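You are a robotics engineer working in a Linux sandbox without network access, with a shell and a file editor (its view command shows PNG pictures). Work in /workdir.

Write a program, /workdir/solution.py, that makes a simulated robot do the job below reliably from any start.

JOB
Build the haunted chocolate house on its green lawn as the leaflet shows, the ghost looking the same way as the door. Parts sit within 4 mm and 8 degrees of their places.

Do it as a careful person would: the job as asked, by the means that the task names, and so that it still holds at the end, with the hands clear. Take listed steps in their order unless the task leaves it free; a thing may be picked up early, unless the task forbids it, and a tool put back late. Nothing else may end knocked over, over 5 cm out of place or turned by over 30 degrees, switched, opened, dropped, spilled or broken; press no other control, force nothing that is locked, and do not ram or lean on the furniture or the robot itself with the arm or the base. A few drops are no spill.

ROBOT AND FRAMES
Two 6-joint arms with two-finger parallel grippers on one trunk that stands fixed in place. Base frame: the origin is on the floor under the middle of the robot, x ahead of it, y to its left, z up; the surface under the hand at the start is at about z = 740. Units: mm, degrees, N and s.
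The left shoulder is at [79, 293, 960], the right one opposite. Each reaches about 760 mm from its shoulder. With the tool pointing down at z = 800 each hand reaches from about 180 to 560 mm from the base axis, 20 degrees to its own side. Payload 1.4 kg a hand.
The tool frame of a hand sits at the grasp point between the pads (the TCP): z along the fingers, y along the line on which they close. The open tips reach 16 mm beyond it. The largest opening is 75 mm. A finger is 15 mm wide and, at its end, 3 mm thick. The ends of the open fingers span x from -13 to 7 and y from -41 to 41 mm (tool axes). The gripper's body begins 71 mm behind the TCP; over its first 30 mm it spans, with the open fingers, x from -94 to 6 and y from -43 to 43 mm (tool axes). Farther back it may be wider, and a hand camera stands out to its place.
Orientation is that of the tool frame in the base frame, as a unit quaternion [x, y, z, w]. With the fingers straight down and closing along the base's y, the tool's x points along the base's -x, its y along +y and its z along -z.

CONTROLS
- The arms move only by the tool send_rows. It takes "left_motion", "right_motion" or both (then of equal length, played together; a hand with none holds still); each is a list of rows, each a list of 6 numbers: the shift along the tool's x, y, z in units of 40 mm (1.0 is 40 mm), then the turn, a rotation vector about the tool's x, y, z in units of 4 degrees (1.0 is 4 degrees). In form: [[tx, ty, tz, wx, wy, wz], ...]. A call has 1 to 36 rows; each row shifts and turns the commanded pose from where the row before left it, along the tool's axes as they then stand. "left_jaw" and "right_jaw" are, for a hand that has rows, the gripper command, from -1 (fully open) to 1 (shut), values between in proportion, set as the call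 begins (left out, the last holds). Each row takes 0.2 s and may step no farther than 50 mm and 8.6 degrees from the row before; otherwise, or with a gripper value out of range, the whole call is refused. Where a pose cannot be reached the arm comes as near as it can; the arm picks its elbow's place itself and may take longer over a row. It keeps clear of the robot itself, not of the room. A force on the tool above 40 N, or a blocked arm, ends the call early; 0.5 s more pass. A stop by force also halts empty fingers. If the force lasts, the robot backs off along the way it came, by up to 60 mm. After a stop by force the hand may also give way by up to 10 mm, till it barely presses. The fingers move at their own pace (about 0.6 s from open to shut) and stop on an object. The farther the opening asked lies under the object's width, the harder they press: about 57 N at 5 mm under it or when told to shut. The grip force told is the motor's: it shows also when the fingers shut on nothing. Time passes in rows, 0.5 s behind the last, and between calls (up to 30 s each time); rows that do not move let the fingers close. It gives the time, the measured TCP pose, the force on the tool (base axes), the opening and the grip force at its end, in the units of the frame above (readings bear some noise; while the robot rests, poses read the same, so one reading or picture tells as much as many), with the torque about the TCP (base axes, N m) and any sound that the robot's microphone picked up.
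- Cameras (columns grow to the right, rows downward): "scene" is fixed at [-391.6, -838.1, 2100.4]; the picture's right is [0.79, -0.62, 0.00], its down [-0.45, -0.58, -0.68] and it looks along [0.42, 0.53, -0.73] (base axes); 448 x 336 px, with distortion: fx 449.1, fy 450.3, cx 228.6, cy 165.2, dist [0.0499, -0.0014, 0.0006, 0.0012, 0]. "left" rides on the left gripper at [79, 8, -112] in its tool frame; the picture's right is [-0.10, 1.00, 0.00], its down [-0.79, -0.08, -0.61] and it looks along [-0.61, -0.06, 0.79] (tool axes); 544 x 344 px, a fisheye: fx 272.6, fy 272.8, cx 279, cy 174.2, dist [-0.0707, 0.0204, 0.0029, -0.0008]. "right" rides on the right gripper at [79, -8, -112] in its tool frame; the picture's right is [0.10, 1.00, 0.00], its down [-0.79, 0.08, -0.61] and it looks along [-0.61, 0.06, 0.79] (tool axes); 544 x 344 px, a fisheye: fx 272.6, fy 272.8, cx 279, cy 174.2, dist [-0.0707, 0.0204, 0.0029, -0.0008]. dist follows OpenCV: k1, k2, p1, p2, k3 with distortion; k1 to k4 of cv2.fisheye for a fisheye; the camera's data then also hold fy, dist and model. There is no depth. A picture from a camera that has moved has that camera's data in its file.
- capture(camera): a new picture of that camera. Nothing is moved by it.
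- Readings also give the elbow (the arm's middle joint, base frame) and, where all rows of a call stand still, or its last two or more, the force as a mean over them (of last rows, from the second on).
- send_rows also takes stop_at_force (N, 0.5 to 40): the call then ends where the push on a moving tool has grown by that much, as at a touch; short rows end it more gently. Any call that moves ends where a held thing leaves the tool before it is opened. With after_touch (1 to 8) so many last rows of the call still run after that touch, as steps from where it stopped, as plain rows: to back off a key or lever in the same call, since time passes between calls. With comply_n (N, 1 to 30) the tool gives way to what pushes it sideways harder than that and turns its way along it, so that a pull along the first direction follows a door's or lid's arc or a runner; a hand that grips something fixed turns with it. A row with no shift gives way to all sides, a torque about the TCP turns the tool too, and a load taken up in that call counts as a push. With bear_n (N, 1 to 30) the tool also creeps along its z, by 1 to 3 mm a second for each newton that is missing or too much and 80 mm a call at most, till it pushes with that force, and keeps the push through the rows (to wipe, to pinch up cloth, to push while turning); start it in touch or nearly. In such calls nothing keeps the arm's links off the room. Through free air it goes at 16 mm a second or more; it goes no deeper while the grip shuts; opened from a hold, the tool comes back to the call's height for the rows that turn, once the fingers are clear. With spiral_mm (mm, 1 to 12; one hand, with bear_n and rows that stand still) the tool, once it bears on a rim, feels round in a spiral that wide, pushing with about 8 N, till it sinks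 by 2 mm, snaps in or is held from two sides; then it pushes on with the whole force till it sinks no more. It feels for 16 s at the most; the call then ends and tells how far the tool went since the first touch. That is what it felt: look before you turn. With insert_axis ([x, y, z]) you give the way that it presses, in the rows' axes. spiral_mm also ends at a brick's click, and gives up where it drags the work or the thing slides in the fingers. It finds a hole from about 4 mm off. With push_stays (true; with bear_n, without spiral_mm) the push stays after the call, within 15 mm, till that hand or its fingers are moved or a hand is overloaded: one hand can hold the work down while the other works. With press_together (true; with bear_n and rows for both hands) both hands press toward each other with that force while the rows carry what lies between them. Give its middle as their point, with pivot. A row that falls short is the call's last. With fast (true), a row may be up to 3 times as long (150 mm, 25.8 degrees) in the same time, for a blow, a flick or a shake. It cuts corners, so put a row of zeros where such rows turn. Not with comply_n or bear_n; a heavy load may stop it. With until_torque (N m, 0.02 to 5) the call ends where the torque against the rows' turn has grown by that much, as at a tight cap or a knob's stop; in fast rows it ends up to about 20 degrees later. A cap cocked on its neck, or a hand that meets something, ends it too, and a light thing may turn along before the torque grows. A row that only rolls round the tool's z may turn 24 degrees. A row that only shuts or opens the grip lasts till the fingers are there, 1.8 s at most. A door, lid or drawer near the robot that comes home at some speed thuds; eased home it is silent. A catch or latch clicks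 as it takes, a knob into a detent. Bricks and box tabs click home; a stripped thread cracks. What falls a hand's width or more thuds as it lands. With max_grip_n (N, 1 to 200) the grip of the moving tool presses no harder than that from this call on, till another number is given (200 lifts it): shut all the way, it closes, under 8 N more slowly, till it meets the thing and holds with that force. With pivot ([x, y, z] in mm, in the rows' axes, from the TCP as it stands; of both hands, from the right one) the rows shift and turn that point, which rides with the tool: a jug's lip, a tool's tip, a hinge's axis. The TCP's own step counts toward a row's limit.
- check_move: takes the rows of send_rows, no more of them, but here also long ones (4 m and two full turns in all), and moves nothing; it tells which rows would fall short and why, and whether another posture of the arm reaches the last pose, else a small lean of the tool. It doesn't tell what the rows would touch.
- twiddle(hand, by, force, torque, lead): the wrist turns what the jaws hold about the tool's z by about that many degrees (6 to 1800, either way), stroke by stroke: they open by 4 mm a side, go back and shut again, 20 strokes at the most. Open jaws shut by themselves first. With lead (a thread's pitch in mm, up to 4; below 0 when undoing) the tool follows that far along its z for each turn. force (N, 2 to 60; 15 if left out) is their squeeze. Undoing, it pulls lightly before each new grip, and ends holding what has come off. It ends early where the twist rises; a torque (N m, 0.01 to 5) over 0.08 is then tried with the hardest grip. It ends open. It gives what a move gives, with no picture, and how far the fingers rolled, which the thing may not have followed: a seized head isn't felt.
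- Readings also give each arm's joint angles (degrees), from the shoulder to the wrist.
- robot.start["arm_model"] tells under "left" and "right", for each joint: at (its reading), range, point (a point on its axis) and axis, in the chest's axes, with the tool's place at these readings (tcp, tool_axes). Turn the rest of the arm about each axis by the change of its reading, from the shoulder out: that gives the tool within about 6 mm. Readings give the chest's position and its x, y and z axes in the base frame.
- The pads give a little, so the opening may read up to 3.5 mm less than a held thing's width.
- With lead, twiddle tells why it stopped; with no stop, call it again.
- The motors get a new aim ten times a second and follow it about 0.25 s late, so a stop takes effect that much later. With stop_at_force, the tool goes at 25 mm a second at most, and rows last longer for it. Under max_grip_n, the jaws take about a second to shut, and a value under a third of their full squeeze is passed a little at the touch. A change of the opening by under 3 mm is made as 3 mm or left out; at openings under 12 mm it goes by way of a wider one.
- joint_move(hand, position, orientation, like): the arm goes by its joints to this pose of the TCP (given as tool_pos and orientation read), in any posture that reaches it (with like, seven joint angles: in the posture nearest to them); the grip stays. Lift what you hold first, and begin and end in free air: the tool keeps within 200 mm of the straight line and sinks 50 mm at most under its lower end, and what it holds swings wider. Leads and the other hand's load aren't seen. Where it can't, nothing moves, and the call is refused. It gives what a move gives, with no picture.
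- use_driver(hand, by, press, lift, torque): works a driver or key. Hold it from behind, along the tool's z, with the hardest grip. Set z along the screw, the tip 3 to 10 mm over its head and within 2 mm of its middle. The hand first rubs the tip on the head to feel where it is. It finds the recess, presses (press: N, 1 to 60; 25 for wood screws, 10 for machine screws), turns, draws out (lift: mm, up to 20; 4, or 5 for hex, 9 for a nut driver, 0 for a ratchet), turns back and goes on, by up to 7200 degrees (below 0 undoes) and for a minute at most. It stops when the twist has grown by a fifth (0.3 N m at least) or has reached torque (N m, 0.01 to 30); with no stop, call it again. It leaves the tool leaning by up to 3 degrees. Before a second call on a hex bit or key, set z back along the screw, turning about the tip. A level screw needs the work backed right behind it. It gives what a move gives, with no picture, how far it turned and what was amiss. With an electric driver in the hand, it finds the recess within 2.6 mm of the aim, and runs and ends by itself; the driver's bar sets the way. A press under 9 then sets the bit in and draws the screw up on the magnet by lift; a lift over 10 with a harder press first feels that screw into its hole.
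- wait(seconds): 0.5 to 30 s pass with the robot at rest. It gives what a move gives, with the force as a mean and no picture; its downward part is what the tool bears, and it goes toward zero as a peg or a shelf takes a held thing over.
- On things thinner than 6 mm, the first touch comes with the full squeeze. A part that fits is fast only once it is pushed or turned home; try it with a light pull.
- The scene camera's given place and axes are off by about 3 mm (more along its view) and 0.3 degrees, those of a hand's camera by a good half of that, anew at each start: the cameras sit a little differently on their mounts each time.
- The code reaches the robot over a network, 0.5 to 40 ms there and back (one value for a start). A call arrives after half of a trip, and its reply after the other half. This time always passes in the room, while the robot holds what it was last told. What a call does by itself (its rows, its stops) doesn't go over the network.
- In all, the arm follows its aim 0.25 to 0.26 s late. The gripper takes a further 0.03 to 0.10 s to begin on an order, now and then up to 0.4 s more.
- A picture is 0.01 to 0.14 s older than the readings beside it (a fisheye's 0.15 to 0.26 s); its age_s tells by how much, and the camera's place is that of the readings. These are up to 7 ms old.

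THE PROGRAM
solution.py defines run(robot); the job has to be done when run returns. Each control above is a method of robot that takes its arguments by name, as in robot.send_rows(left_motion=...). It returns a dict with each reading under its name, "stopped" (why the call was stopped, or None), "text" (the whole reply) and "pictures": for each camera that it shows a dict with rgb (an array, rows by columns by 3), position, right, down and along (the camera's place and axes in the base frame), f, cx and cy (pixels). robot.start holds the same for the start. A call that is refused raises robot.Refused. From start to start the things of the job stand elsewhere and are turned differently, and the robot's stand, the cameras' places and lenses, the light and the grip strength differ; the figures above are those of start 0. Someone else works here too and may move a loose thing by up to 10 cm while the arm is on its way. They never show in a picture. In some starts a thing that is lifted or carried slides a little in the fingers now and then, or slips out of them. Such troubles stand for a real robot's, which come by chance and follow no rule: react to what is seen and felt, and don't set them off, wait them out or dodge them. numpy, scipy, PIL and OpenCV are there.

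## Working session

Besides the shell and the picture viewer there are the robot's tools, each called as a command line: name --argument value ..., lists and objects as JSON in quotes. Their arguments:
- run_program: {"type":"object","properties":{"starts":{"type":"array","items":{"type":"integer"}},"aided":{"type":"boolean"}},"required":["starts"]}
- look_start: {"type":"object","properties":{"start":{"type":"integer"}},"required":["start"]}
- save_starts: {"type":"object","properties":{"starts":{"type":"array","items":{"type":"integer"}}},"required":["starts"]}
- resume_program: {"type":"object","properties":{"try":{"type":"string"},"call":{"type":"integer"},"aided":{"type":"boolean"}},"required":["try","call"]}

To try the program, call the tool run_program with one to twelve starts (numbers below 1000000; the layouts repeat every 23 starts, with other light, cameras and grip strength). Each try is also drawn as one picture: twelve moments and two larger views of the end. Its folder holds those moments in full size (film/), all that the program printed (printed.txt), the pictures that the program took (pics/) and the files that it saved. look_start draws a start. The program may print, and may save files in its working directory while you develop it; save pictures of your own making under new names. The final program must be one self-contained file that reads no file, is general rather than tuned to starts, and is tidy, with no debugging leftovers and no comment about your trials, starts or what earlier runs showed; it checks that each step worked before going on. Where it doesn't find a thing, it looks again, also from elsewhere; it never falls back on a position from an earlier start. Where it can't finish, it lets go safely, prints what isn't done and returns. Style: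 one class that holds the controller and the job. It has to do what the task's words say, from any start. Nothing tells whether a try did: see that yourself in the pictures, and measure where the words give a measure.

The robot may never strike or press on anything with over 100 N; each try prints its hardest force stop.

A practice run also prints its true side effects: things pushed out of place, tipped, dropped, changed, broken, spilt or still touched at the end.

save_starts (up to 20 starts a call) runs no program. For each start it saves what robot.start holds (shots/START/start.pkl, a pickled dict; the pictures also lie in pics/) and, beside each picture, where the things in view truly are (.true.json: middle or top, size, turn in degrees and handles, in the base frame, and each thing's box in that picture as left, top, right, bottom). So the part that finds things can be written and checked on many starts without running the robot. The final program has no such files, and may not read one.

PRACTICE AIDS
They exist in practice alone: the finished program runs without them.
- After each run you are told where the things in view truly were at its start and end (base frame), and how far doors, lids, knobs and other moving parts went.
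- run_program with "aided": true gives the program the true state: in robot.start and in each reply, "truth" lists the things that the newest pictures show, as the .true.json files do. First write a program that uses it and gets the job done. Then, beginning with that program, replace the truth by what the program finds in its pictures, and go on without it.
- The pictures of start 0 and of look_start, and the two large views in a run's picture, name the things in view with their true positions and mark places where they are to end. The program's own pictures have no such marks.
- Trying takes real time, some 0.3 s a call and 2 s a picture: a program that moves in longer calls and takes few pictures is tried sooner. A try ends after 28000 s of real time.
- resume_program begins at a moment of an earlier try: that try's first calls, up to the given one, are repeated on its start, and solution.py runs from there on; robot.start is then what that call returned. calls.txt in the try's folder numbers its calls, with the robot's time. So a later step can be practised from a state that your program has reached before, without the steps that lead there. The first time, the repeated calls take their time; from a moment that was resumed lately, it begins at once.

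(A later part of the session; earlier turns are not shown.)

```bash
cd /workdir && sed -n 330,525p src/p2.py
```

```text
                      screens=[(shape, between(camera, pose)) for shape, pose in screens])
        shade = shades(cv2.GaussianBlur(rgb, (0, 0), 0.8))
        view.table = self.table_shade(view, shade)
        shade -= view.table
        odds = np.stack([likeness(shade, colour) ** 7 / COLOUR_VOLUME[colour] for colour in COLOUR.values()])
        view.odds = odds / (odds.sum(0) + 2.0)
        return view

    def table_shade(self, view, shade):
        """The commonest light wooden shade where the table should show; it gives the picture's exposure and cast."""
        height, width = shade.shape[:2]
        pixels = np.stack(np.meshgrid(np.arange(4, width, 8), np.arange(4, height, 8)), -1).reshape(-1, 2)
        rays, camera = to_rays(view.lens, pixels), self.place(view.arm.camera)
        heading = rays @ camera[:3, :3].T
        spots = camera[:3, 3] + heading * ((TABLE - camera[2, 3]) / np.minimum(heading[:, 2], -0.01))[:, None]
        values = shade[pixels[:, 1], pixels[:, 0]]
        bare = (spots[:, 0] > self.edge + 10) & (spots[:, 0] < 720) & (np.abs(spots[:, 1]) < 600) & (rays[:, 2] > 0.55)
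        bare &= np.isinf(self.cast(view, rays)[0])
        bare &= (values[:, 0] > 4.3) & (values[:, 1] > 0.05) & (values[:, 2] < -0.25)
        if bare.sum() >= 20:
            values = values[bare]
            alike = length((values[:, None, 1:] - values[:, 1:]) / (0.03, 0.05)) < 1
            values = values[alike[alike.sum(1).argmax()]]
            view.arm.table = np.r_[np.percentile(values[:, 0], 70), values[:, 1:].mean(0)].astype(np.float32)
        return view.arm.table

    def cast(self, view, rays):
        """The depth, the colour and the number of the thing that each ray meets first (-1: none, or the robot)."""
        camera = self.place(view.arm.camera)
        depth = np.min([first_hits(shape, pose, rays)[0] for shape, pose in view.screens], 0)
        colour, owner = np.where(np.isinf(depth), -1, COLOUR['black']), np.full(len(rays), -1)
        for number, thing in enumerate(self.things):
            if self.known(thing):
                reach, piece = first_hits(thing.shape, between(camera, self.place(thing)), rays)
                nearer = reach < depth
                depth[nearer], colour[nearer], owner[nearer] = reach[nearer], thing.shape.colours[piece[nearer]], number
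        return depth, colour, owner

    @staticmethod
    def framed(view, pixels):
        inside = ((pixels > 5) & (pixels < np.array(view.rgb.shape[1::-1]) - 6)).all(-1)
        return inside & (length(pixels - (view.lens['cx'], view.lens['cy'])) < 268)

    def outline(self, view, things, spacing=4.0):
        """The points where the picture should show a border between two colours on these things."""
        camera, parts = self.place(view.arm.camera), []
        for thing in things:
            pose, density = between(camera, self.place(thing)), 1 + 0.6 * self.in_hand(thing)
            points, pixels, normals, piece, crease = contour(thing.shape, pose, view.lens, spacing / density)
            wall = ((pixels - to_pixels(view.lens, apply(pose, points - [0, 0, 10]))) * normals).sum(1)
            unsure = (thing.kind == 'tower') & at_tower_windows(points)
            inner = np.where(unsure, COLOUR['wood'], thing.shape.colours[piece])
            parts.append((np.full(len(points), thing.number), points, pixels, normals, crease, wall, inner,
                          length(apply(pose, points))))
        owner, points, pixels, normals, crease, wall, inner, depth = map(np.concatenate, zip(*parts))
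        framed = self.framed(view, pixels) & (inner != COLOUR['wood'])
        framed &= (owner != self.lawn.number) | (points[:, 2] > 1)  # the side of the lawn's plate mirrors the table
        framed &= (inner != COLOUR['hole']) | (wall < 0.3) | (wall > 2.5)  # a sliver of a hole's wall blurs its rim
        line = self.select(Record(owner=owner, crease=crease, points=points, pixels=pixels, normals=normals,
                                  inner=inner, depth=depth), framed)
        probes = line.pixels + np.array([-2.0, 0.7, 2.5])[:, None, None] * line.normals
        rays = to_rays(view.lens, probes.reshape(-1, 2))
        depth, colour, owner = (values.reshape(3, -1) for values in self.cast(view, rays))
        line.outer = np.where(colour[2] == COLOUR['wood'], -1, colour[2])
        own = (owner[0] == line.owner) & (colour[0] == line.inner)
        free = ((colour[1:] != line.inner) & ((depth[1:] > line.depth - 3) | (owner[1:] == line.owner))).all(0)
        free = np.where(line.crease, (owner[2] == line.owner) & (np.abs(depth[1] - line.depth) < 3), free)
        alike = (line.inner == COLOUR['grey']) & (line.outer == COLOUR['hole'])
        return self.select(line, own & free & ~alike & (colour[1] == colour[2]) & (colour[2] != COLOUR['black']))

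    @staticmethod
    def select(line, chosen):
        return Record(**{name: values[chosen] for name, values in vars(line).items()})

    def members(self, view, line):
        """For each thing on an outline: the thing, its points' places in the outline, its pose and its error rates."""
        for number in np.unique(line.owner):
            thing = self.things[number]
            yield (thing, line.owner == number, *self.relative(view.arm.camera, thing))

    def align(self, view, line):
        """Searches the likely errors, the most telling first, for those that lay an outline on its colours.

        Returns them with the match (up to 1).
        """
        line = self.select(line, np.unique(np.linspace(0, len(line.owner) - 1, 120).astype(int)))
        rates = np.zeros((len(line.owner), 2, len(self.covariance)))
        for _, own, pose, errors in self.members(view, line):
            rates[own] = pixel_rates(view.lens, pose, line.points[own]) @ errors
        across = (rates * line.normals[..., None]).sum(1)
        sizes, shapes = np.linalg.eigh(across @ self.covariance @ across.T)
        sizes, shapes = np.sqrt(np.maximum(sizes[:-7:-1], 1e-9)), shapes[:, :-7:-1]
        modes = self.covariance @ across.T @ shapes / sizes
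        moves, sizes = rates @ modes, sizes / np.sqrt(len(shapes))
        hollow = line.inner == COLOUR['hole']
        colour = np.where(hollow, line.outer, line.inner)
        normals = np.where(hollow[:, None], -line.normals, line.normals)
        height, width = view.rgb.shape[:2]

        def match(amounts, apart):
            pixels = line.pixels + np.einsum('pak,nk->npa', moves, amounts)
            total = 0
            for offset in (-apart, -apart / 2, apart / 2, apart):
                column, row = np.moveaxis(np.rint(pixels + offset * normals).astype(int), -1, 0)
                total = total - np.sign(offset) * view.odds[colour, row.clip(0, height - 1), column.clip(0, width - 1)]
            return total.mean(1) / 2 - 0.006 * (amounts ** 2).sum(1)

        amounts = np.zeros(len(sizes))
        rough = float(np.clip(1.5 * sizes[2], 3, 10))
        for pair, apart, span in (([0, 1], rough, 3.3), ([2, 3], rough, 3.0), ([0, 1], 4, 1.0), ([4, 5], 3, 3.0),
                                  ([2, 3], 3, 1.0), ([0, 1], 3, 0.3)):
            counts = np.minimum(span * sizes[pair] / (apart / 3), 22).astype(int)
            trials = np.tile(amounts, ((2 * counts + 1).prod(), 1))
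            trials[:, pair] += list(itertools.product(*(np.linspace(-span, span, 2 * n + 1) * (n > 0) for n in counts)))
            amounts = trials[match(trials, apart).argmax()]
        return modes @ amounts, match(amounts[None], 3)[0]

    def fit(self, view, things, by_colour=True):
        """Updates everything with the edges of these things. Returns the share of their outline that was met."""
        for thing in things:
            thing.support, thing.shown = 0.0, 0
        line = self.outline(view, things)
        if len(line.owner) < 10:
            return 0.0
        size = len(self.covariance)
        errors = self.align(view, line)[0] if by_colour else np.zeros(size)
        self.correct(errors)
        for reach in (6, 3, 2):
            line = self.outline(view, things)
            if len(line.owner) < 10:
                return 0.0
            misses, quality = find_edges(view, line.pixels, line.normals, line.inner, line.outer, reach)
            members = []
            for thing, own, pose, rates in self.members(view, line):
                across = (pixel_rates(view.lens, pose, line.points[own]) * line.normals[own, :, None]).sum(1)
                nearer = across[:, :3] @ (np.linalg.inv(pose)[:3, 3] - thing.shape.middle) * (thing.kind not in TRAYS)
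                members.append((thing, own, across, rates, np.c_[across, np.ones(len(across)), nearer] * OUTLINE_ERROR))
            left, change = misses.copy(), np.zeros(size)
            for tolerance in (reach / 2, reach / 3, reach / 5):
                weights = np.where(quality > 0.08, quality, 0) / (1 + (left / tolerance) ** 2) ** 2 / 0.35 ** 2
                information, pull, shared = np.zeros((size, size)), np.zeros(size), np.zeros((len(left), len(left)))
                for _, own, across, rates, biases in members:
                    common = biases.T * weights[own]
                    share = biases @ np.linalg.solve(np.eye(len(common)) + common @ biases, common)
                    weighted, shared[np.ix_(own, own)] = across.T * weights[own] @ (np.eye(len(share)) - share), share
                    information += rates.T @ weighted @ across @ rates
                    pull += rates.T @ weighted @ misses[own]
                after = np.linalg.solve(np.eye(size) + self.covariance @ information, self.covariance)
                change = after @ (pull + information @ errors) - errors
                for _, own, across, rates, _ in members:
                    left[own] = misses[own] - across @ rates @ change
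                left -= (shared @ left).clip(-0.7, 0.7)
            self.correct(change)
            errors = errors + change
        self.covariance = (after + after.T) / 2
        met = (quality > 0.12) & (np.abs(left) < 1.0)
        for thing, own, *_ in members:
            thing.support, thing.shown = met[own].mean(), own.sum()
        view.fits = getattr(view, 'fits', []) + [(line, misses, quality, left)]
        return met.mean()

    def try_fit(self, view, thing, enough):
        """Fits a thing and all that it carries; keeps the result only if enough of the outline is met."""
        memory = self.remember()
        support = self.fit(view, self.family(thing))
        if support < enough:
            self.restore(memory)
        return support

    def calibrate(self, view):
        """Finds how the camera sits on its hand from the open fingertips in its picture."""
        without_tips = Record(**dict(vars(view), screens=[(dark(gripper_bodies(OPEN, 2.0)[:-2]), view.screens[0][1])]))
        self.reset(self.tips, view.arm.tool, np.eye(4), spread(0.7, 0.2, 0.7, 0.3, 0.3, 0.3))
        self.try_fit(without_tips, self.tips, 0.5)
        self.reset(self.tips, None, None, 0.0)

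    def read_face(self, view, ghost):
        """Adds up, for every way that the ghost may look, how dark its eyes and mouth show. Old views fade."""
        pose = between(self.place(view.arm.camera), self.place(ghost))
        spots = apply(turn(Z, FACINGS), FACE)
        outward = unit(spots * [1, 1, 0]) @ pose[:3, :3].T
        seen = apply(pose, spots)
        depth, _, owner = self.cast(view, unit(seen).reshape(-1, 3))
        facing = -(unit(seen) * outward).sum(-1)
        weight = np.clip(4 * facing - 0.3, 0, 1) * (owner == ghost.number).reshape(facing.shape)
        bright = cv2.GaussianBlur(shades(view.rgb)[..., 0], (0, 0), max(0.5, 350 / length(pose[:3, 3])))
        above, centre, below = (sample(bright, to_pixels(view.lens, apply(pose, spots + [0, 0, z])))
                                for z in (5.5, 0, -5.5))
        weight *= self.framed(view, to_pixels(view.lens, seen))
        darkness = (weight * (np.clip(np.minimum(above, below) - centre, 0, 0.8) - 0.04)).sum(1)
        ghost.face += ndimage.gaussian_filter1d(darkness, 6, mode='wrap')
        ghost.face *= 4 / max(ghost.face.max(), 4)

    def clues(self, view, sought):
        """For every third pixel of a view: the odds of each colour, and the depth and colour of what is known there.
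```

```bash
cd /workdir && export OMP_NUM_THREADS=1 OPENBLAS_NUM_THREADS=1; cp -r src old/src_c21; ls runs | sed 's/_start.*//' | sort | uniq -c | tail -15; cat rp.py | head -60
```

```text
     12 026
     12 027
     12 028
      1 029
     12 030
     12 031
      1 032
      1 033
      1 034
      1 035
      1 036
     12 037
      1 038
      1 039
     12 040
# replay the estimation of insertions: rp.py KIND4 RUN...   env MODE
from lk import *
import re
Dev.say=lambda *a:None
H={'side':32,'moon':59,'door':59,'tomb':22,'towe':59,'spir':32,'ghos':29,'pump':23}
class RR:
    Refused=ValueError
    def __init__(s,run):
        s.start=pickle.load(open('shots/19/start.pkl','rb'));s.log={c[0]:c for c in pickle.load(open(f'runs/{run}/calls.pkl','rb'))}
        caps=[n for n,c in s.log.items() if c[1]=='capture'];s.files=dict(zip(caps,pics(run)[-len(caps):]))
    def capture(s,camera):
        s.n+=1;c=s.log[s.n];assert c[2]['camera']==camera
        d=json.load(open(s.files[s.n][:-4]+'.json'));d['rgb']=np.array(Image.open(s.files[s.n]).convert('RGB'))
        return dict(c[3],pictures={camera:d})
kind=sys.argv[1];E=[]
for run in sys.argv[2:]:
    r=RR(run)
    for ck in sorted(glob.glob(f'runs/{run}/ck*_watch.pkl')):
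        b=Dev(Proxy(r));b.resume(ck);b.checkpoint=lambda t:None;b.look=lambda a,trusting=False:Builder.look(b,a,trusting)
        arm=b.holder();th=arm.held
        if th.kind[:4]!=kind: continue
        if th.kind[:4]==kind and len(E)>int(os.environ.get('MAX',999)): continue
        if os.environ.get('TIGHT'):
            sy,sr,ky,kr=map(float,os.environ['TIGHT'].split(','))
            g=arm.grasp;loose=np.array([1,0,1,g.pinch,1,th.kind in ROUND or g.pinch])
            th.pose=as_pose(as_step(th.pose@g.pose)*loose)@np.linalg.inv(g.pose);ax=adjoint(np.linalg.inv(th.pose))
            b.renew(th,ax*loose@np.linalg.inv(ax),ax@spread(0,sy,0,sr,0,sr)@ax.T)
            def slack(thing,b=b):
                if b.in_hand(thing):
                    axes=adjoint(np.linalg.inv(thing.pose))
                    return axes@spread(1.5,ky,1.5,kr,4,kr)@axes.T+spread(0,0,4,0,0,0)*1
                return Builder.slack(b,thing)
            b.slack=slack
        r.n=b.robot.n;b.robot=r;base=th.base;b.watcher=b.arms[OTHER[arm.hand]];out=[];count=0;first=True
        while count<int(os.environ.get('N',14)):
            c=r.log.get(r.n+1)
            if not c: break
            if c[1]=='capture':
                want=[b.watcher.hand,arm.hand] if b.watcher else [arm.hand]
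                if [r.log[r.n+1+k][2].get('camera') for k in range(len(want))]!=want: break
                if first and os.environ.get('J'): b.loosen(th,b.slack(th))
                b.resting=True;b.look_holding(arm);count+=1;first=False
                T=r.log[r.n][3]['truth'];ts=sorted([t for t in T if kind in t['name']],key=lambda t:length(t['centre']-b.place(th)[:3,3]-[0,0,H[kind]]))
                la=[t for t in T if 'lawn' in t['name']]
                if ts and la:
                    est=apply(between(b.lawn.pose,b.place(th)),np.array([0,0,H[kind]]))[0]
                    tr=apply(np.linalg.inv(shift(*la[0]['centre'][:2],TABLE)@turn(Z,la[0]['yaw'])),np.array(ts[0]['centre'],float))[0]
                    out.append(est-tr)
            else:
                r.n+=1
                if not first and c[1]=='send_rows' and (arm.hand+'_motion' not in c[2] or arm.hand+'_jaw' in c[2] or len(c[2][arm.hand+'_motion'])>20): break
                b.take_readings(c[3])
                if not first and c[1]=='send_rows' and len(c[2][arm.hand+'_motion']) in (13,10):
                    b.loosen(arm.tool,spread(*JOLT*float(os.environ.get('J',0))));b.nudged(base)
        out=np.array(out)
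        if len(out): E+=list(out);print(run[4:],os.path.basename(ck)[2:5],'y',out[:,1].round(0).astype(int),'z',out[:,2].round(0).astype(int),as_step(th.pose@arm.grasp.pose),flush=True)
E=np.array(E);print('rms',np.sqrt((E**2).mean(0)).round(2),'>2:',(abs(E)>2).mean(0).round(2),len(E))
```

```bash
cd /workdir && export OMP_NUM_THREADS=1 OPENBLAS_NUM_THREADS=1; head -20 lk.py; (KINDS="side moon door tomb" RUNS="037_* 031_*" ./rpa.sh A1 &  KINDS="towe spir ghos pump" RUNS="037_* 031_*" ./rpa.sh A2; wait); cat /tmp/rp_A1.txt /tmp/rp_A2.txt > /tmp/rp_A.txt; grep rms /tmp/rp_A.txt
```

```text
# offline replay of one look: python3 lk.py RUN N [x0 y0 x1 y1 scale]
import pickle,sys,json,glob
src=''.join(open(f'src/{f}.py').read() for f in ('p1','p2','p3','p4','dev'))
open('/tmp/sol_lk.py','w').write(src); exec(compile(src,'/tmp/sol_lk.py','exec'))
from PIL import Image
def pics(run): return sorted(glob.glob(f'runs/{run}/pics/*.png'),key=lambda f:int(os.path.basename(f).split('_')[0]))
def picture(run,n):
    log=pickle.load(open(f'runs/{run}/calls.pkl','rb'))
    caps=[c for c in log if c[1]=='capture']
    k=[c[0] for c in caps].index(n); cam=caps[k][2]['camera']
    files=pics(run)
    files=files[len(files)-len(caps):]
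    d=json.load(open(files[k][:-4]+'.json')); d['rgb']=np.array(Image.open(files[k]).convert('RGB'))
    last=[c for c in log if c[0]<n and c[1]!='capture']
    return cam,d,(last[-1][3] if last else None),caps[k][3]
class R:
    Refused=ValueError
    def __init__(s,run,n):
        s.cam,s.pic,s.last,s.cap=picture(run,n)
        s.start=pickle.load(open('shots/19/start.pkl','rb'))
Still running in the background as job /tmp/bash_jobs.1000/8c044191df72 (pid 22491).
```

```bash
cd /workdir; wc -l /tmp/rp_A1.txt /tmp/rp_A2.txt; grep rms /tmp/rp_A?.txt
```

```text
  100 /tmp/rp_A1.txt
   74 /tmp/rp_A2.txt
  174 total
/tmp/rp_A1.txt:side rms [0.6 0.6 0.8] >2: [0. 0. 0.] 281
/tmp/rp_A1.txt:moon rms [0.8 0.5 1.1] >2: [0. 0. 0.] 139
/tmp/rp_A1.txt:door rms [0.6 1.  0.7] >2: [0.  0.1 0. ] 133
/tmp/rp_A2.txt:towe rms [0.6 0.8 2.3] >2: [0.  0.  0.1] 167
/tmp/rp_A2.txt:spir rms [0.6 0.8 0.8] >2: [0. 0. 0.] 116
/tmp/rp_A2.txt:ghos rms [0.8 0.7 1.1] >2: [0.1 0.  0. ] 140
```

```bash
cd /workdir && export OMP_NUM_THREADS=1 OPENBLAS_NUM_THREADS=1; ps aux | grep rp.py | head; cat > a.py <<'EOF'
from ed import F
f=F('p3')
f.sub('''        """Fits a thing where it was, by colours or by edges alone, or where it has slid if that is clearly better.

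        How a thing sits between the fingers is left open only to a good view from the other hand.
        """''','''        """Fits a thing where it was, by colours or by edges alone, or where it has slid if that is clearly better.

        How a thing sits between the fingers is left open only to a good view from the other hand. A slide there has to
        meet more points, not just a greater share of fewer.
        """''')
f.sub('''        before, family, support, enough, seen = self.remember(), self.family(thing), None, 0.0, ()
''','''        before, family, support, enough, seen = self.remember(), self.family(thing), None, 0.0, ()
        held, own, points = self.in_hand(thing), thing is view.arm.held, 0
''')
f.sub('''            if sunk and (support >= 0.6 or not self.in_hand(thing)):
                break''','''            if slid and own and support >= 0.7 or sunk and (support >= 0.6 or not held):
                break''')
f.sub('''                enough = max(0.8 if sunk or thing is view.arm.held else 0.6, support + 0.12)
''','''                enough = max(0.8 if sunk or own else 0.6, support + 0.12)
                points = held * (np.prod(seen[0]) + max(4, 0.12 * seen[0][1]))
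''')
f.sub('''            if share >= enough and not (sunk and share * thing.shown < np.prod(seen[0])):''','''            if share >= enough and share * thing.shown >= points:''')
EOF
python3 a.py; sed -n 28,62p src/p3.py; python3 a3.py
```

```text
agent    22550  0.0  0.0   4320  2636 ?        S    04:06   0:00 grep rp.py

    def in_hand(self, thing):
        return any(thing is arm.held for arm in self.arms.values())

    def track(self, view, thing):
        """Fits a thing where it was, by colours or by edges alone, or where it has slid if that is clearly better.

        How a thing sits between the fingers is left open only to a good view from the other hand. A slide there has to
        meet more points, not just a greater share of fewer.
        """
        if self.in_hand(thing) and thing is not view.arm.held and len(self.outline(view, [thing]).owner) >= 20:
            self.loosen(thing, self.slack(thing) * thing.doubt)
            thing.doubt = 0.03
        before, family, support, enough, seen = self.remember(), self.family(thing), None, 0.0, ()
        held, own, points = self.in_hand(thing), thing is view.arm.held, 0
        for by_colour, slid, sunk in (True, False, 0), (False, False, 0), *((True, True, z) for z in (0, 12, 24)):
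            if slid and own and support >= 0.7 or sunk and (support >= 0.6 or not held):
                break
            self.restore(before)
            if slid:
                enough = max(0.8 if sunk or own else 0.6, support + 0.12)
                points = held * (np.prod(seen[0]) + max(4, 0.12 * seen[0][1]))
                thing.pose = thing.pose @ shift(*-sunk * self.place(thing)[2, :3])
                self.loosen(thing, self.slack(thing))
                self.loosen(view.arm.tool, spread(*JOLT) * (thing is self.lawn and bool(self.holder())))
            share = self.fit(view, family, by_colour)
            if share >= enough and share * thing.shown >= points:
                support, enough, best = share, share + 0.05, self.remember()
                seen = [(member.support, member.shown) for member in family]
            if support >= 0.85 or not any(shown for _, shown in seen):
                break
        self.restore(best if support >= 0.45 else before)
        for member, values in zip(family, seen):
            member.support, member.shown = values
        if thing is self.lawn and thing.shown > 60:
343 [-0.   0.   1.5 -0.   0.   0. ] [ 3.5 -8.8 63.8] 0/0 z1.5
347 [ 0.  -0.1  1.5  0.1 -0.   0. ] [-0.8 -0.3 18.3] 71/24 z1.5 71/24 z1.5
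351 [ 0.  -0.   1.5  0.3 -0.  -0.1] [ 3.1  0.1 16.6] 75/24 z1.5 75/24 z1.5
355 [ 0.  -0.   1.5  0.3 -0.   0.1] [ 3.5  2.1 11.7] 59/41 z1.5 59/41 z1.5 51/41 z0.6 80/25 z-8.8 65/23 z-19.2
359 [ 0.   0.   1.5  0.4  0.  -0. ] [1.2 3.3 9.1] 78/40 z1.5 78/40 z1.5
363 [ 0.   0.1  1.4  0.5  0.1 -0. ] [0.9 5.2 9. ] 72/40 z1.4 72/40 z1.4
367 [ 0.   0.1  1.4  0.5  0.  -0. ] [0.6 6.8 8.8] 79/28 z1.4 79/28 z1.4
371 [ 0.   0.1  1.3  0.6  0.  -0. ] [0.3 8.5 8.4] 83/23 z1.3 83/23 z1.3
376 [ 0.1  0.   1.1  0.5 -0.1  0. ] [ 2.2  9.7 23.2] 80/30 z1.1 80/30 z1.1
380 [ 0.1  0.1  0.9  0.6 -0.1 -0. ] [ 1.4 -0.3 21.3] 88/25 z0.9
384 [ 0.1  0.1  0.8  0.6 -0.1 -0. ] [-0.3 -0.6 23.2] 92/25 z0.8
388 [ 0.1  0.2  0.7  0.7 -0.1 -0. ] [-0.8  0.  16.8] 96/23 z0.7
393 [ 0.2  0.2  0.6  0.8 -0.2 -0. ] [-1.1  0.5 24.7] 92/25 z0.6
397 [ 0.1  0.3  0.5  0.9 -0.1 -0. ] [ 0.6  0.4 22.7] 96/24 z0.5
401 [ 0.1  0.3  0.5  0.9 -0.1 -0.1] [-0.9  1.2 24.4] 92/25 z0.5
405 [ 0.1  0.2  0.4  0.9 -0.1 -0.1] [-1.  -0.8 17. ] 88/24 z0.4
409 [ 0.1  0.3  0.4  1.  -0.1 -0.1] [-0.6  1.2  7.1] 87/23 z0.4
```

```bash
cd /workdir && export OMP_NUM_THREADS=1 OPENBLAS_NUM_THREADS=1; cat > a.py <<'EOF'
from ed import F
f=F('p2')
f.sub('''            origin=None, dropped=None, doubt=1.0,''','''            lost=False,  # whether it shows neither in its place nor anywhere else
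            origin=None, dropped=None, doubt=1.0,''')
f=F('p4')
f.sub('''                    absences[part.number] = -9
''','''                    absences[part.number], part.lost = -9, False
''')
f.sub('''            if absences[part.number] >= 2:
                self.find(part)
''','''            if absences[part.number] >= 2:
                part.lost = not self.find(part)
''')
f.sub('''        if self.parts_left():
            print('Not done:', ', '.join(part.kind for part in self.parts_left()))
''','''        undone = [part.kind for part in self.parts if part.lost or not self.seated(part)]
        if undone:
            print('Not done:', ', '.join(undone))
''')
EOF
python3 a.py; cat /tmp/bash_jobs.1000/8c044191df72/rc; sed -n 1,232p src/dev.py | head -120; sed -n 250,330p src/p3.py
```

```text
# ================================================================ development add-on
import pickle, time, traceback, os
np.set_printoptions(precision=1, suppress=True, linewidth=200)


_print = print
def print(*a, **k):
    if LOG: 
        with open('log.txt', 'a') as f: _print(*a, file=f)
    else: _print(*a, **k)
LOG = False


class Proxy:
    def __init__(s, robot, n=0):
        s.r, s.start, s.Refused, s.n, s.log, s.truth = robot, robot.start, robot.Refused, n, [], None

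    def __getattr__(s, name):
        def call(**k):
            reply = getattr(s.r, name)(**k)
            s.n += 1
            s.truth = reply.get('truth', s.truth)
            s.log.append((s.n, name, k, {a: b for a, b in reply.items() if a != 'pictures'}))
            return reply
        return call


def draw(view, scale=2):
    im = cv2.resize((255 * (view.rgb[:, :, ::-1] / 255.) ** .75).astype(np.uint8), None, fx=scale, fy=scale, interpolation=cv2.INTER_CUBIC)
    for line, m, q, left in getattr(view, 'fits', []):
        for u, n, mm, qq, l in zip(line.pixels, line.normals, m, q, left):
            p = ((u + (mm - l) * n + .5) * scale - .5)
            c = (0, 255, 0) if qq > .12 and abs(l) < 1 else (0, 255, 255) if qq > .12 else (0, 0, 255)
            cv2.circle(im, (int(round(p[0] * 4)), int(round(p[1] * 4))), 4, c, -1, cv2.LINE_AA, 2)
    return im


class Dev(Builder):
    def say(s, *a):
        print('[%d %.1f]' % (s.robot.n, s.reply['t']), *a, flush=True)

    def checkpoint(s, tag):
        state = {k: v for k, v in vars(s).items() if k not in ('robot', 'reply')}
        state['reply'] = {k: v for k, v in s.reply.items() if k != 'pictures'}
        shapes = [t.shape for t in s.things]
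        for t in s.things: t.shape = None
        pickle.dump(state, open('ck%03d_%s.pkl' % (s.robot.n, tag), 'wb'))
        for t, shape in zip(s.things, shapes): t.shape = shape

    def resume(s, path):
        vars(s).update(pickle.load(open(path, 'rb')))
        for t in s.things:
            t.shape = MODELS[t.kind]
            for k, v in dict(dropped=None, origin=None, misses=0, halts=0, rightings=0, doubt=1.0).items(): vars(t).setdefault(k, v)
            if len(t.face) != len(FACINGS): t.face = t.face.repeat(2)
        s.roof, s.tower, s.ghost = (next(p for p in s.parts if p.kind == k) for k in ('roof', 'tower', 'ghost'))
        s.robot.n = int(os.path.basename(path)[2:].split('_')[0])

    def survey(s):
        if s.lawn.pose is None:
            super().survey()
            s.say('EDGE %.0f' % s.edge)
            s.checkpoint('survey')

    def play(s, arm, postures, gap=None, pressing=False, **options):
        try:
            lag = super().play(arm, postures, gap, pressing, **options)
        except RuntimeError:
            s.say('STOP', arm.hand, s.reply[arm.hand + '_contact_force'], s.reply[arm.hand + '_joint angles'], str(s.reply.get('stopped'))[:200])
            raise
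        h = arm.hand
        s.say('  play', h[0], len(postures), 'gap %.1f' % arm.gap, 'lag', s.read_tool(h)[:3, :3] @ lag[:3], lag[3:], 'F', s.reply[h + '_contact_force'],
              [l for l in s.reply['text'].split('\n') if 'sound' in l.lower() or 'short' in l.lower() or 'heard' in l.lower()] or '')
        return lag

    def make_view(s, arm, picture):
        if s.robot.n: s.checkpoint('look')
        return super().make_view(arm, picture)

    def look(s, arm, trusting=False):
        t = time.time()
        view = super().look(arm, trusting)
        cv2.imwrite('ov%03d.jpg' % s.robot.n, draw(view))
        s.say('  look', arm.hand[0], ' '.join('%s%s:%.0f/%d' % ('!' * bool(th.missed), th.kind[:4], 100 * th.support, th.shown) for th in s.things if th.shown and th.kind not in ('leaflet', 'fingertips')), '%.1fs' % (time.time() - t))
        for hand in s.arms.values():
            th = hand.held
            if th:
                ok = getattr(s, 'aim', None) and s.known(s.aim[0])
                s.say('    in hand', as_step(th.pose @ hand.grasp.pose), *(['to seat', as_step(between(s.place(s.aim[0]) @ s.aim[1], s.place(th)))] if ok else []))
        return view

    def seek(s, thing, views):
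        t, s.trusts = time.time(), []
        found = super().seek(thing, views)
        s.say('seek', thing.kind, ' '.join('%.2f' % v for v in s.trusts), found and as_step(thing.pose), '%.1fs' % (time.time() - t))
        return found

    def confirm(s, thing, views):
        support = super().confirm(thing, views)
        if len(views) > 1 or thing.dropped is None: s.trusts.append(support)
        return support

    def rescue(s, thing):
        t = time.time()
        s.checkpoint('rescue')
        plan = super().rescue(thing)
        s.say('RESCUE', thing.kind, plan and plan.cost, '%.1fs' % (time.time() - t))
        return plan

    def shove(s, plan):
        s.say('SHOVE', plan.thing.kind, plan.arm.hand, plan.push, as_step(plan.start))
        return super().shove(plan)

    def find(s, thing):
        s.say('FIND', thing.kind, thing.missed, thing.misses, thing.dropped)
        return super().find(thing)

    def lies_shown(s, thing, views):
        trays = [(tray.shape, tray.pose) for tray in (self.lawn, self.block) if tray.pose is not None]
        level = np.degrees(np.arctan2(-pose[2, 0], pose[2, 1]))
        rolls = turn(Z, level + np.arange(0, 180, 30) if thing.kind in ROUND else [0])
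        for (point, line, width), roll in itertools.product(PINCHES[thing.kind], rolls):
            frame = roll @ shift(*point)
            frame[:3, :3] = frame[:3, :3] @ Rotation.align_vectors([line], [(0, 1, 0)])[0].as_matrix()
            tools = pose @ frame @ (turn(Y, np.arange(0, 360, 10))[:, None] @ turn(Z, [0, 180])).reshape(-1, 4, 4)
            tools, edges = tools[tools[:, 2, 2] < -0.5], width > 10 and thing.kind not in ROUND
            backs = (3.3 - hand_room(tools, width + 6, trays)).clip(0) / -tools[:, 2, 2] if len(tools) else ()
            for tool, back in zip(tools, backs):
                tool = tool @ shift(z=-back)
                if back < (21 if edges else 10) and hand_room(tool, width + 3, self.bulk(thing, pose), floor=False) > 0:
                    cost = (8 if edges else 4) * (1 + tool[2, 2]) + length((point - thing.shape.middle)) / 40
                    pinches.append(Record(point=point, pose=between(pose, tool), width=width, spare=24, cost=cost,
                                          failures=0, pinch=True, sink=4.0 * (back > 11)))
        return pinches

    def meeting(self, giver, thing, hold):
        """The best plan for the other hand to take over a part that is held so; None if there is none."""
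        taker, aloft, obstacles = self.arms[OTHER[giver.hand]], shift(z=2 * TABLE), self.obstacles(thing)

        def hand(grasp):
            parts = grown([(LINKS[6], aloft @ grasp.pose), (GRIPPER_BODY, aloft @ grasp.pose)], ARMS_APART - 3)
            return parts + [(gripper(round(grasp.width)), aloft @ grasp.pose)]

        givings = self.joints_for(giver, MEETINGS[:, None] @ WITHDRAWAL[[0, -1]])
        giver_rooms = joint_room(givings).min(1)
        tools, givings, giver_rooms = (values[giver_rooms > 6] for values in (MEETINGS, givings, giver_rooms))
        beneath = distances(obstacles, tools[:, :3, 3] * [1, 1, 0] + [0, 0, TABLE + 10]).clip(0)
        efforts = (tools[:, 2, 3] - TABLE) / 100 - beneath / 40 + length(givings[:, 0] - READY) / 200
        costs = np.array([grasp.cost + grasp.failures for grasp in thing.grasps])
        if thing.kind not in ROUND:
            costs += np.min([(self.grasp_costs(thing, goal) + 10 / (rooms - 4).clip(0.1)).clip(max=12)
                             for goal in self.goals(thing)
                             for rooms in [joint_room(self.joints_for(taker, goal @ self.grasp_poses(thing)))]], 0)
        load, plans = apply(np.linalg.inv(hold.pose), SKINS[thing.kind]), []
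        for index in np.argsort(costs)[:250]:
            grasp = thing.grasps[index]
            gap, ways = min(grasp.width + min(16, grasp.spare), OPEN), aloft @ grasp.pose @ WITHDRAWAL
            apart = hand_room(ways, gap, hand(hold)).min()
            if apart < 3 or hand_room(ways, gap, self.bulk(thing, aloft)).min() < 1:
                continue
            apart = min(apart, 12, hand_room(aloft @ hold.pose @ WITHDRAWAL, hold.width + 12, hand(grasp)).min())
            takings = self.joints_for(taker, tools[:, None] @ between(hold.pose, grasp.pose) @ WITHDRAWAL[[0, -1]])
            rooms = np.minimum(giver_rooms, joint_room(takings).min(1))
            totals = costs[index] + 12 / max(apart, 1) + efforts + 30 / rooms.clip(0.1)
            for k in np.argsort(totals)[:8] if apart >= 3 else ():
                links = [grown(self.body(arm, joints[k, 0])[:3], ARMS_APART)
                         for arm, joints in ((giver, givings), (taker, takings))]
                if rooms[k] > 6 and min(self.clearance(giver, givings[k], OPEN, obstacles + links[1], load).min(),
                                        self.clearance(taker, takings[k], OPEN, obstacles + links[0]).min()) > 22:
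                    plans.append(Record(arm=taker, thing=thing, grasp=grasp, gap=gap, posture=givings[k, 0],
                                        cost=totals[k]))
                    break
            if len(plans) >= 10:
                break
        return min(plans, key=lambda plan: plan.cost, default=None)

    def rescue(self, thing):
        """The best plan to pinch a fallen part: for the other hand to take over, or to set it down more upright."""
        pose, options, plans = self.place(thing), [], []
        chance = np.random.default_rng(thing.attempts)
        for arm, pinch in itertools.product(self.arms.values(), self.pinches(thing)):
            room = min(joint_room(self.joints_for(arm, shift(z=z) @ pose @ pinch.pose)) for z in (0, 2 * RISE))
            if room > 3:
                options.append((pinch.cost + 8 / room + 0.5 * chance.random(), arm, pinch))
        for cost, arm, pinch in sorted(options, key=lambda option: option[0])[:120]:
            wanted = sum(plan.arm is arm and plan.met for plan in plans) < 3
            start = wanted and self.berth(arm, thing, pose, pinch, False)
            if start:
                meeting = len(plans) < 40 and self.meeting(arm, thing, pinch)
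                cost += start.cost + (meeting.cost if meeting else 25 + 10 * pinch.pose[2, 2])
                plans.append(Record(arm=arm, thing=thing, grasp=pinch, gap=start.gap, way=start.empty, cost=cost,
                                    met=bool(meeting)))
        return min(plans, key=lambda plan: plan.cost, default=None)

    def pusher(self, part, push, height):
        """The best plan to give a part this push with the shut fingertips at this height; None if there is none."""
        pose, others = self.place(part), self.obstacles(part)
        own, tools = self.bulk(part, pose), np.tile(PUSHERS, (20, 1, 1, 1))
        behind = -unit(push) * np.arange(12, 92, 4)[:, None, None]cat: /tmp/bash_jobs.1000/8c044191df72/rc: No such file or directory
```

```bash
cd /workdir && sed -n 1,500p src/p1.py | grep -n "" | sed -n 60,330p
```

```text
60:
61:def adjoint(pose):
62:    """Carries a small step from a pose's own frame into the frame that it is given in."""
63:    matrix = np.zeros((6, 6))
64:    matrix[:3, :3] = matrix[3:, 3:] = pose[:3, :3]
65:    matrix[:3, 3:] = np.radians(np.cross(pose[:3, 3], pose[:3, :3].T).T)
66:    return matrix
67:
68:
69:def length(vectors):
70:    return np.linalg.norm(vectors, axis=-1)
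71:
72:
73:def unit(vectors):
74:    return vectors / (length(vectors)[..., None] + 1e-12)
75:
76:
77:# ---------------------------------------------------------------- arms
78:
79:SIDE = {'left': 1.0, 'right': -1.0}
80:OTHER = {'left': 'right', 'right': 'left'}
81:LOWER = np.array([-148.0, -88.0, 24.0, -88.0, 2.0, -118.0])
82:UPPER = np.array([173.0, 118.0, 175.0, 88.0, 178.0, 118.0])
83:JOINT_AXES = (Z, Y, Y, Y, X, Z)
84:UPPER_ARM, FOREARM, WRIST, STRETCH = 264.0, (245.0, 60.0), 74.0, 514.5
85:WRIST_TO_TOOL = shift(-44.0, 0.0, -166.3) @ DOWN
86:CAMERA_PLACE = np.array([79.0, 7.7, -112.4])
87:
88:
89:def joint_signs(hand):
90:    return np.array([-SIDE[hand], 1, 1, 1, SIDE[hand], SIDE[hand]])
91:
92:
93:def arm_frames(hand, joints):
94:    """The frames of the six joints and of the tool."""
95:    angles = (np.asarray(joints) - [0, 0, 90, 90, 90, 0]) * joint_signs(hand)
96:    links = (shift(60, 300 * SIDE[hand], 960), shift(20), shift(z=UPPER_ARM),
97:             shift(FOREARM[0], 0, FOREARM[1]), shift(z=-WRIST), np.eye(4))
98:    frames = [np.eye(4)]
99:    for k, (link, axis) in enumerate(zip(links, JOINT_AXES)):
100:        frames.append(frames[-1] @ link @ turn(axis, angles[..., k]))
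101:    return frames[1:] + [frames[-1] @ WRIST_TO_TOOL]
102:
103:
104:def arm_joints(hand, tool):
105:    """The joint angles for tool poses, elbow up; beyond reach the arm is straight."""
106:    side = SIDE[hand]
107:    wrist = tool @ np.linalg.inv(WRIST_TO_TOOL)
108:    x, y, z = np.moveaxis(wrist[..., :3, 3] - [60, 300 * side, 960], -1, 0)
109:    heading = np.degrees(np.arctan2(y, x))
110:    local = turn(Z, -heading) @ wrist
111:    swing = np.degrees(np.arcsin(np.clip(-local[..., 1, 2], -1, 1)))
112:    pitch = np.arctan2(local[..., 0, 2], local[..., 2, 2])
113:    roll = np.degrees(np.arctan2(local[..., 1, 0], local[..., 1, 1]))
114:    out, up = np.hypot(x, y) - 20 + WRIST * np.sin(pitch), z + WRIST * np.cos(pitch)
115:    a, b, c = UPPER_ARM, np.hypot(*FOREARM), np.hypot(out, up)
116:    shoulder = np.degrees(np.arctan2(out, up) - np.arccos(np.clip((a * a + c * c - b * b) / (2 * a * c), -1, 1)))
117:    elbow = np.degrees(np.arccos(np.clip((c * c - a * a - b * b) / (2 * a * b), -1, 1)) + np.arctan2(*FOREARM[::-1]))
118:    return np.stack([-side * heading, shoulder, elbow, np.degrees(pitch) - shoulder - elbow + 180,
119:                     90 + side * swing, side * roll], -1)
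120:
121:
122:def joint_room(joints):
123:    """Degrees left to the nearest joint limit, or millimetres to the arm's full stretch; negative beyond reach.
124:
125:    A stretched arm bends its wrist less far, and the wrist has to stay in front of the shoulder's upright axis.
126:    """
127:    upper, fore, hand = np.moveaxis(np.radians(np.cumsum(joints[..., 1:4], -1)), -1, 0)
128:    out = UPPER_ARM * np.sin(upper) + FOREARM[0] * np.sin(fore) - FOREARM[1] * np.cos(fore)
129:    up = UPPER_ARM * np.cos(upper) + FOREARM[0] * np.cos(fore) + FOREARM[1] * np.sin(fore)
130:    return np.min([np.minimum(joints - LOWER, UPPER - joints).min(-1), STRETCH - np.hypot(out, up),
131:                   74 + 0.21 * joints[..., 2] - joints[..., 3], (out + WRIST * np.sin(hand) - 20) / 4], 0)
132:
133:
134:# ---------------------------------------------------------------- pictures
135:
136:# A shade is a brightness, red over green and blue over green, as logarithms less the table's.
137:# Each colour runs from its shade in the dark to its shade in the light, with a spread about that line.
138:COLOURS = {
139:    'table': ((-0.70, 0.04, -0.03), (0.08, -0.01, 0.01), (0.12, 0.025, 0.04)),
140:    'wood': ((-1.05, 0.14, -0.15), (-0.15, 0.05, 0.04), (0.15, 0.03, 0.06)),
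141:    'green': ((-1.25, -0.70, -0.20), (-0.40, -0.60, 0.02), (0.17, 0.075, 0.06)),
142:    'moss': ((-1.90, -0.65, -0.25), (-1.20, -0.72, -0.20), (0.25, 0.14, 0.14)),
143:    'hole': ((-1.65, -0.62, -0.16), (-0.55, -0.16, 0.27), (0.42, 0.10, 0.09)),
144:    'grey': ((-1.40, 0.05, -0.04), (-0.10, -0.21, 0.33), (0.36, 0.045, 0.055)),
145:    'brown': ((-1.90, 0.30, -0.25), (-0.70, 0.06, 0.20), (0.22, 0.07, 0.13)),
146:    'yellow': ((-1.60, 0.18, -1.00), (-0.55, 0.06, -1.05), (0.20, 0.06, 0.24)),
147:    'orange': ((-1.30, 0.56, -1.05), (-0.18, 0.36, -0.22), (0.18, 0.05, 0.15)),
148:    'purple': ((-0.92, 0.23, 0.88), (-0.22, 0.02, 0.70), (0.20, 0.06, 0.16)),
149:    'cream': ((-0.55, -0.01, 0.03), (0.32, -0.14, 0.23), (0.14, 0.025, 0.035)),
150:    'paper': ((-0.15, -0.15, 0.27), (0.35, -0.17, 0.30), (0.12, 0.025, 0.035)),
151:    'black': ((-1.70, -0.08, 0.18), (-0.85, -0.16, 0.31), (0.20, 0.045, 0.08)),
152:}
153:COLOUR = {name: index for index, name in enumerate(COLOURS)}
154:DARK, LIGHT, BLUR = np.array(list(COLOURS.values()), np.float32).transpose(1, 0, 2)
155:COLOUR_VOLUME = BLUR.prod(1) * (1 + length((LIGHT - DARK) / BLUR) / 2.5)
156:TO_SHADES = np.array([[1 / 3, 1, 0], [1 / 3, -1, -1], [1 / 3, 0, 1]], np.float32)
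157:# What the lawn's green light, or the hand's shadow, may add to a shade.
158:TINTS = np.array([(0, 0, 0), (0, -0.22, -0.03), (0, -0.44, -0.06), (-0.55, 0, 0)], np.float32)
159:CONTRAST = np.array([0.25, 0.07, 0.10], np.float32)
160:
161:
162:def shades(rgb):
163:    return np.log(rgb + 6.0) @ TO_SHADES
164:
165:
166:def likeness(shade, colour):
167:    """From 1 for a colour's own shades down to 0 far from them."""
168:    offset, run = (shade - DARK[colour]) / BLUR[colour], (LIGHT[colour] - DARK[colour]) / BLUR[colour]
169:    share = (np.einsum('...k,...k', offset, run) / (run * run).sum(-1)).clip(0, 1)
170:    offset = offset - share[..., None] * run
171:    return 1 / (1 + np.einsum('...k,...k', offset, offset) / 12)
172:
173:
174:def bend(lens, angle):
175:    k, square = lens['dist'], angle * angle
176:    return 1 + square * (k[0] + square * (k[1] + square * (k[2] + square * k[3])))
177:
178:
179:def to_pixels(lens, points):
180:    radius = np.hypot(points[..., 0], points[..., 1]) + 1e-9
181:    angle = np.minimum(np.arctan2(radius, points[..., 2]), 1.6)
182:    scale = (angle * bend(lens, angle) / radius)[..., None]
183:    return points[..., :2] * scale * (lens['f'], lens['fy']) + (lens['cx'], lens['cy'])
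184:
185:
186:def to_rays(lens, pixels):
187:    flat = (pixels - (lens['cx'], lens['cy'])) / (lens['f'], lens['fy'])
188:    angle = radius = length(flat)
189:    for _ in range(4):
190:        angle = radius / bend(lens, angle)
191:    return np.concatenate([unit(flat) * np.sin(angle)[..., None], np.cos(angle)[..., None]], -1)
192:
193:
194:def sample(image, pixels):
195:    """An image's values at a table of pixels."""
196:    return np.concatenate([cv2.remap(image, rows, None, cv2.INTER_LINEAR, borderMode=cv2.BORDER_REPLICATE)
197:                           for rows in np.array_split(pixels.astype(np.float32), len(pixels) // 30000 + 1)])
198:
199:
200:# ---------------------------------------------------------------- models of the things
201:
202:def box(xs, ys, zs):
203:    return np.array(list(itertools.product(xs, ys, zs)), float)
204:
205:
206:def plate(outline, front=-4.0, back=4.0, x=0.0):
207:    """An upright plate from the right half of its outline (x, z)."""
208:    return np.array([(x + side * u, y, z) for u, z in outline for side in (-1, 1) for y in (front, back)], float)
209:
210:
211:def lathe(profile, x=0.0, y=0.0, sides=20):
212:    """A round body from its profile (radius, z)."""
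213:    angles = np.arange(sides) * 2 * np.pi / sides
214:    grow = 1 + (np.pi / sides) ** 2 / 3
215:    return np.array([(x + r * grow * np.cos(a), y + r * grow * np.sin(a), z) for r, z in profile for a in angles])
216:
217:
218:def arc(radius, z, angles=(0, 22.5, 45, 67.5, 90), height=None):
219:    return [(radius * np.cos(a), z + (height or radius) * np.sin(a)) for a in np.radians(angles)]
220:
221:
222:def model(*bodies, marks=()):
223:    """Joins convex bodies and flat marks on them, each given as (corners, colour)."""
224:    planes, firsts, edges, faces, owners = [], [], [], [], []
225:    pieces = list(bodies) + list(marks)
226:    for index, (corners, _) in enumerate(pieces):
227:        hull = ConvexHull(corners)
228:        own, face = np.unique(np.round(hull.equations, 5), axis=0, return_inverse=True)
229:        face = face.ravel() + len(planes)
230:        firsts.append(len(planes))
231:        planes.extend(own)
232:        for i, k in itertools.product(range(len(face)), range(3)):
233:            if face[i] < face[hull.neighbors[i, k]]:
234:                edges.append(corners[np.delete(hull.simplices[i], k)])
235:                faces.append((face[i], face[hull.neighbors[i, k]]))
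236:                owners.append(index)
237:    corners = np.vstack([corners for corners, _ in bodies])
238:    middle = (corners.min(0) + corners.max(0)) / 2
239:    planes, edges, faces = np.array(planes), np.array(edges), np.array(faces)
240:    across = length(np.abs(edges[:, 1] - edges[:, 0]) - [0, 8, 0]) < 0.01
241:    centred = np.c_[planes[:, :3], planes @ np.r_[middle, 1]].astype(np.float32)
242:    return Record(walls=np.split(centred, firsts[1:])[:len(bodies)], half=(corners.max(0) - middle).astype(np.float32),
243:                  planes=planes, firsts=firsts, edges=edges, faces=faces, owners=np.array(owners),
244:                  sharp=across & (planes[faces, :3].prod(1).sum(1) < 0.85), thin=np.ptp(corners, axis=0).argmin(),
245:                  colours=np.array([COLOUR[colour] for _, colour in pieces]), bodies=len(bodies), pieces=pieces,
246:                  corners=corners, middle=middle, radius=length(corners - middle).max())
247:
248:
249:def slot(x, y, size_x, size_y, top):
250:    return box((x - size_x / 2, x + size_x / 2), (y - size_y / 2, y + size_y / 2), (top - 0.1, top + 0.02)), 'hole'
251:
252:
253:def socket(x, y, radius):
254:    return lathe([(radius, 15.9), (radius, 16.02)], x, y), 'hole'
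255:
256:
257:def window(x, sill, top):
258:    return plate([(9.2, sill)] + arc(9.2, top - 9), -4.9, 4.9, x), 'yellow'
259:
260:
261:def gripper_bodies(gap, grow=0.0):
262:    """The gripper's body and its fingers in the tool frame, the two tips last, grown on their outer sides."""
263:    sections = ((-68, -95, 10, 24), (-49, -95, 9, 19), (-38, -62, 9, 14), (-15, -36, 8, 6), (16 + grow, -8, 7, 3))
264:    bodies = [box((-95, 6 + 4 * grow), (-43 - grow, 43 + grow), (-106, -70 + 3 * grow))]
265:    for pair, side in itertools.product(zip(sections, sections[1:]), (-1, 1)):
266:        bodies.append(np.vstack([box((back, front + grow), side * (gap / 2 + np.array([0, thick + grow])), [z])
267:                                 for z, back, front, thick in pair]))
268:    return bodies
269:
270:
271:def dark(bodies):
272:    return model(*[(body, 'black') for body in bodies])
273:
274:
275:@functools.lru_cache(maxsize=None)
276:def gripper(gap):
277:    return dark(gripper_bodies(gap, 2.0))
278:
279:
280:def tab(half_width, colour='brown'):
281:    return plate([(half_width, 0), (half_width, 10)]), colour
282:
283:
284:def peg(radius, colour, height=10.0):
285:    return lathe([(radius, 0), (radius, height)]), colour
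286:
287:
288:def roof_slope(side):
289:    outline = [(0, 58.7), (0, 65.5), (68, 3.7), (64.6, 0)]
290:    return np.array([(side * x, y, z) for x, z in outline for y in (-56, 56)], float), 'purple'
291:
292:
293:def at_tower_windows(points):
294:    return np.abs(points[:, 2:] - (51, 91)).min(1) < 10
295:
296:
297:GABLE = (plate([(55, 9.5), (55, 68), (0, 118)]), 'brown'), tab(40)
298:MODELS = {
299:    'lawn': model(
300:        (box((-140, 140), (-100, 100), (0, 6)), 'grey'), (box((-125, 125), (-85, 85), (6, 15.98)), 'moss'),
301:        marks=[(box((-125, 125), (-85, 85), (15.9, 16)), 'green'),
302:               slot(-25, 63, 81, 9, 16), slot(-25, -19, 81, 9, 16), slot(-76, 22, 9, 53, 16), slot(26, 22, 9, 53, 16),
303:               slot(-96, -60, 27, 9, 16), slot(-54, -60, 27, 9, 16),
304:               socket(88, -48, 14.5), socket(28, -56, 11.5), socket(80, 32, 20.5)]),
305:    'block': model((box((-65, 65), (-115, 115), (0, 18)), 'wood')),
306:    'leaflet': model((np.vstack([plate([(210, 0)], -96.5, -94), plate([(210, 265)], 94, 96.5)]), 'paper')),
307:    'side wall': model((plate([(36, 9.5), (36, 64)]), 'brown'), tab(26),
308:                       marks=[window(-16, 25, 52), window(16, 25, 52)]),
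309:    'moon gable': model(*GABLE, marks=[(plate(arc(20, 64, range(-90, 91, 18)), -4.6, 4.6), 'cream')]),
310:    'door gable': model(*GABLE, marks=[window(-35.5, 31, 56), window(35.5, 31, 56), window(0, 69, 92),
311:                                       (plate([(14.8, 10.6)] + arc(14.8, 40.8), -5.5, 5.5), 'orange')]),
312:    'tombstone': model((plate([(15, 9.5)] + arc(15, 29)), 'grey'), tab(13, 'grey')),
313:    'roof': model(roof_slope(-1), roof_slope(1), (box((-9.6, 9.6), (-9.6, 9.6), (59, 91.8)), 'brown')),
314:    'tower': model((lathe([(19.9, 0), (19.9, 118)]), 'brown')),
315:    'spire': model((lathe([(22.8, 9), (22.8, 19), (1.6, 64.5)]), 'purple'), peg(13.5, 'purple', 9)),
316:    'ghost': model((lathe([(16.8, 9.5), (15, 20)]), 'cream'),
317:                   (lathe([(15, 20)] + arc(13.6, 43, height=15)), 'cream'), peg(14, 'cream')),
318:    'pumpkin': model((lathe([(12.5, 10), (17.4, 14), (19.6, 20), (19.6, 26), (16.6, 33.8), (9.5, 38.5)]), 'orange'),
319:                     peg(10.8, 'orange'), (lathe([(2.9, 38), (2.7, 45.6)], sides=8), 'green')),
320:    'fingertips': dark([tip - [0.7, 0, 1.5] for tip in gripper_bodies(OPEN)[-2:]]),
321:}
322:
323:
324:@functools.lru_cache(maxsize=None)
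325:def surface(kind, count=200):
326:    """Points spread over a thing's surface, densely on the pumpkin's stem, with their outward normals and colours."""
327:    shape, hulls = MODELS[kind], [ConvexHull(corners) for corners, _ in MODELS[kind].pieces[:MODELS[kind].bodies]]
328:    triangles = np.vstack([hull.points[hull.simplices] for hull in hulls])
329:    colours = np.repeat(shape.colours[:shape.bodies], [len(hull.simplices) for hull in hulls])
330:    areas = length(np.cross(triangles[:, 1] - triangles[:, 0], triangles[:, 2] - triangles[:, 0]))
```

```bash
cd /workdir && export OMP_NUM_THREADS=1 OPENBLAS_NUM_THREADS=1; for i in $(seq 60); do [ -f /tmp/bash_jobs.1000/8c044191df72/rc ] && break; sleep 4; done; cat /tmp/bash_jobs.1000/8c044191df72/stdout | tail -9; ./build.sh dev; python3 -c "import solution"; nohup bash -c 'RUNS="037_* 031_*" nice -n 15 ./rpa.sh B' >/dev/null 2>&1 &
sleep 1
```

```text
side rms [0.6 0.6 0.8] >2: [0. 0. 0.] 281
moon rms [0.8 0.5 1.1] >2: [0. 0. 0.] 139
door rms [0.6 1.  0.7] >2: [0.  0.1 0. ] 133
tomb rms [0.6 0.9 1.2] >2: [0.  0.  0.1] 346
towe rms [0.6 0.8 2.3] >2: [0.  0.  0.1] 167
spir rms [0.6 0.8 0.8] >2: [0. 0. 0.] 116
ghos rms [0.8 0.7 1.1] >2: [0.1 0.  0. ] 140
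pump rms [0.6 0.7 0.8] >2: [0. 0. 0.] 121
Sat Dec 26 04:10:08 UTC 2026
```

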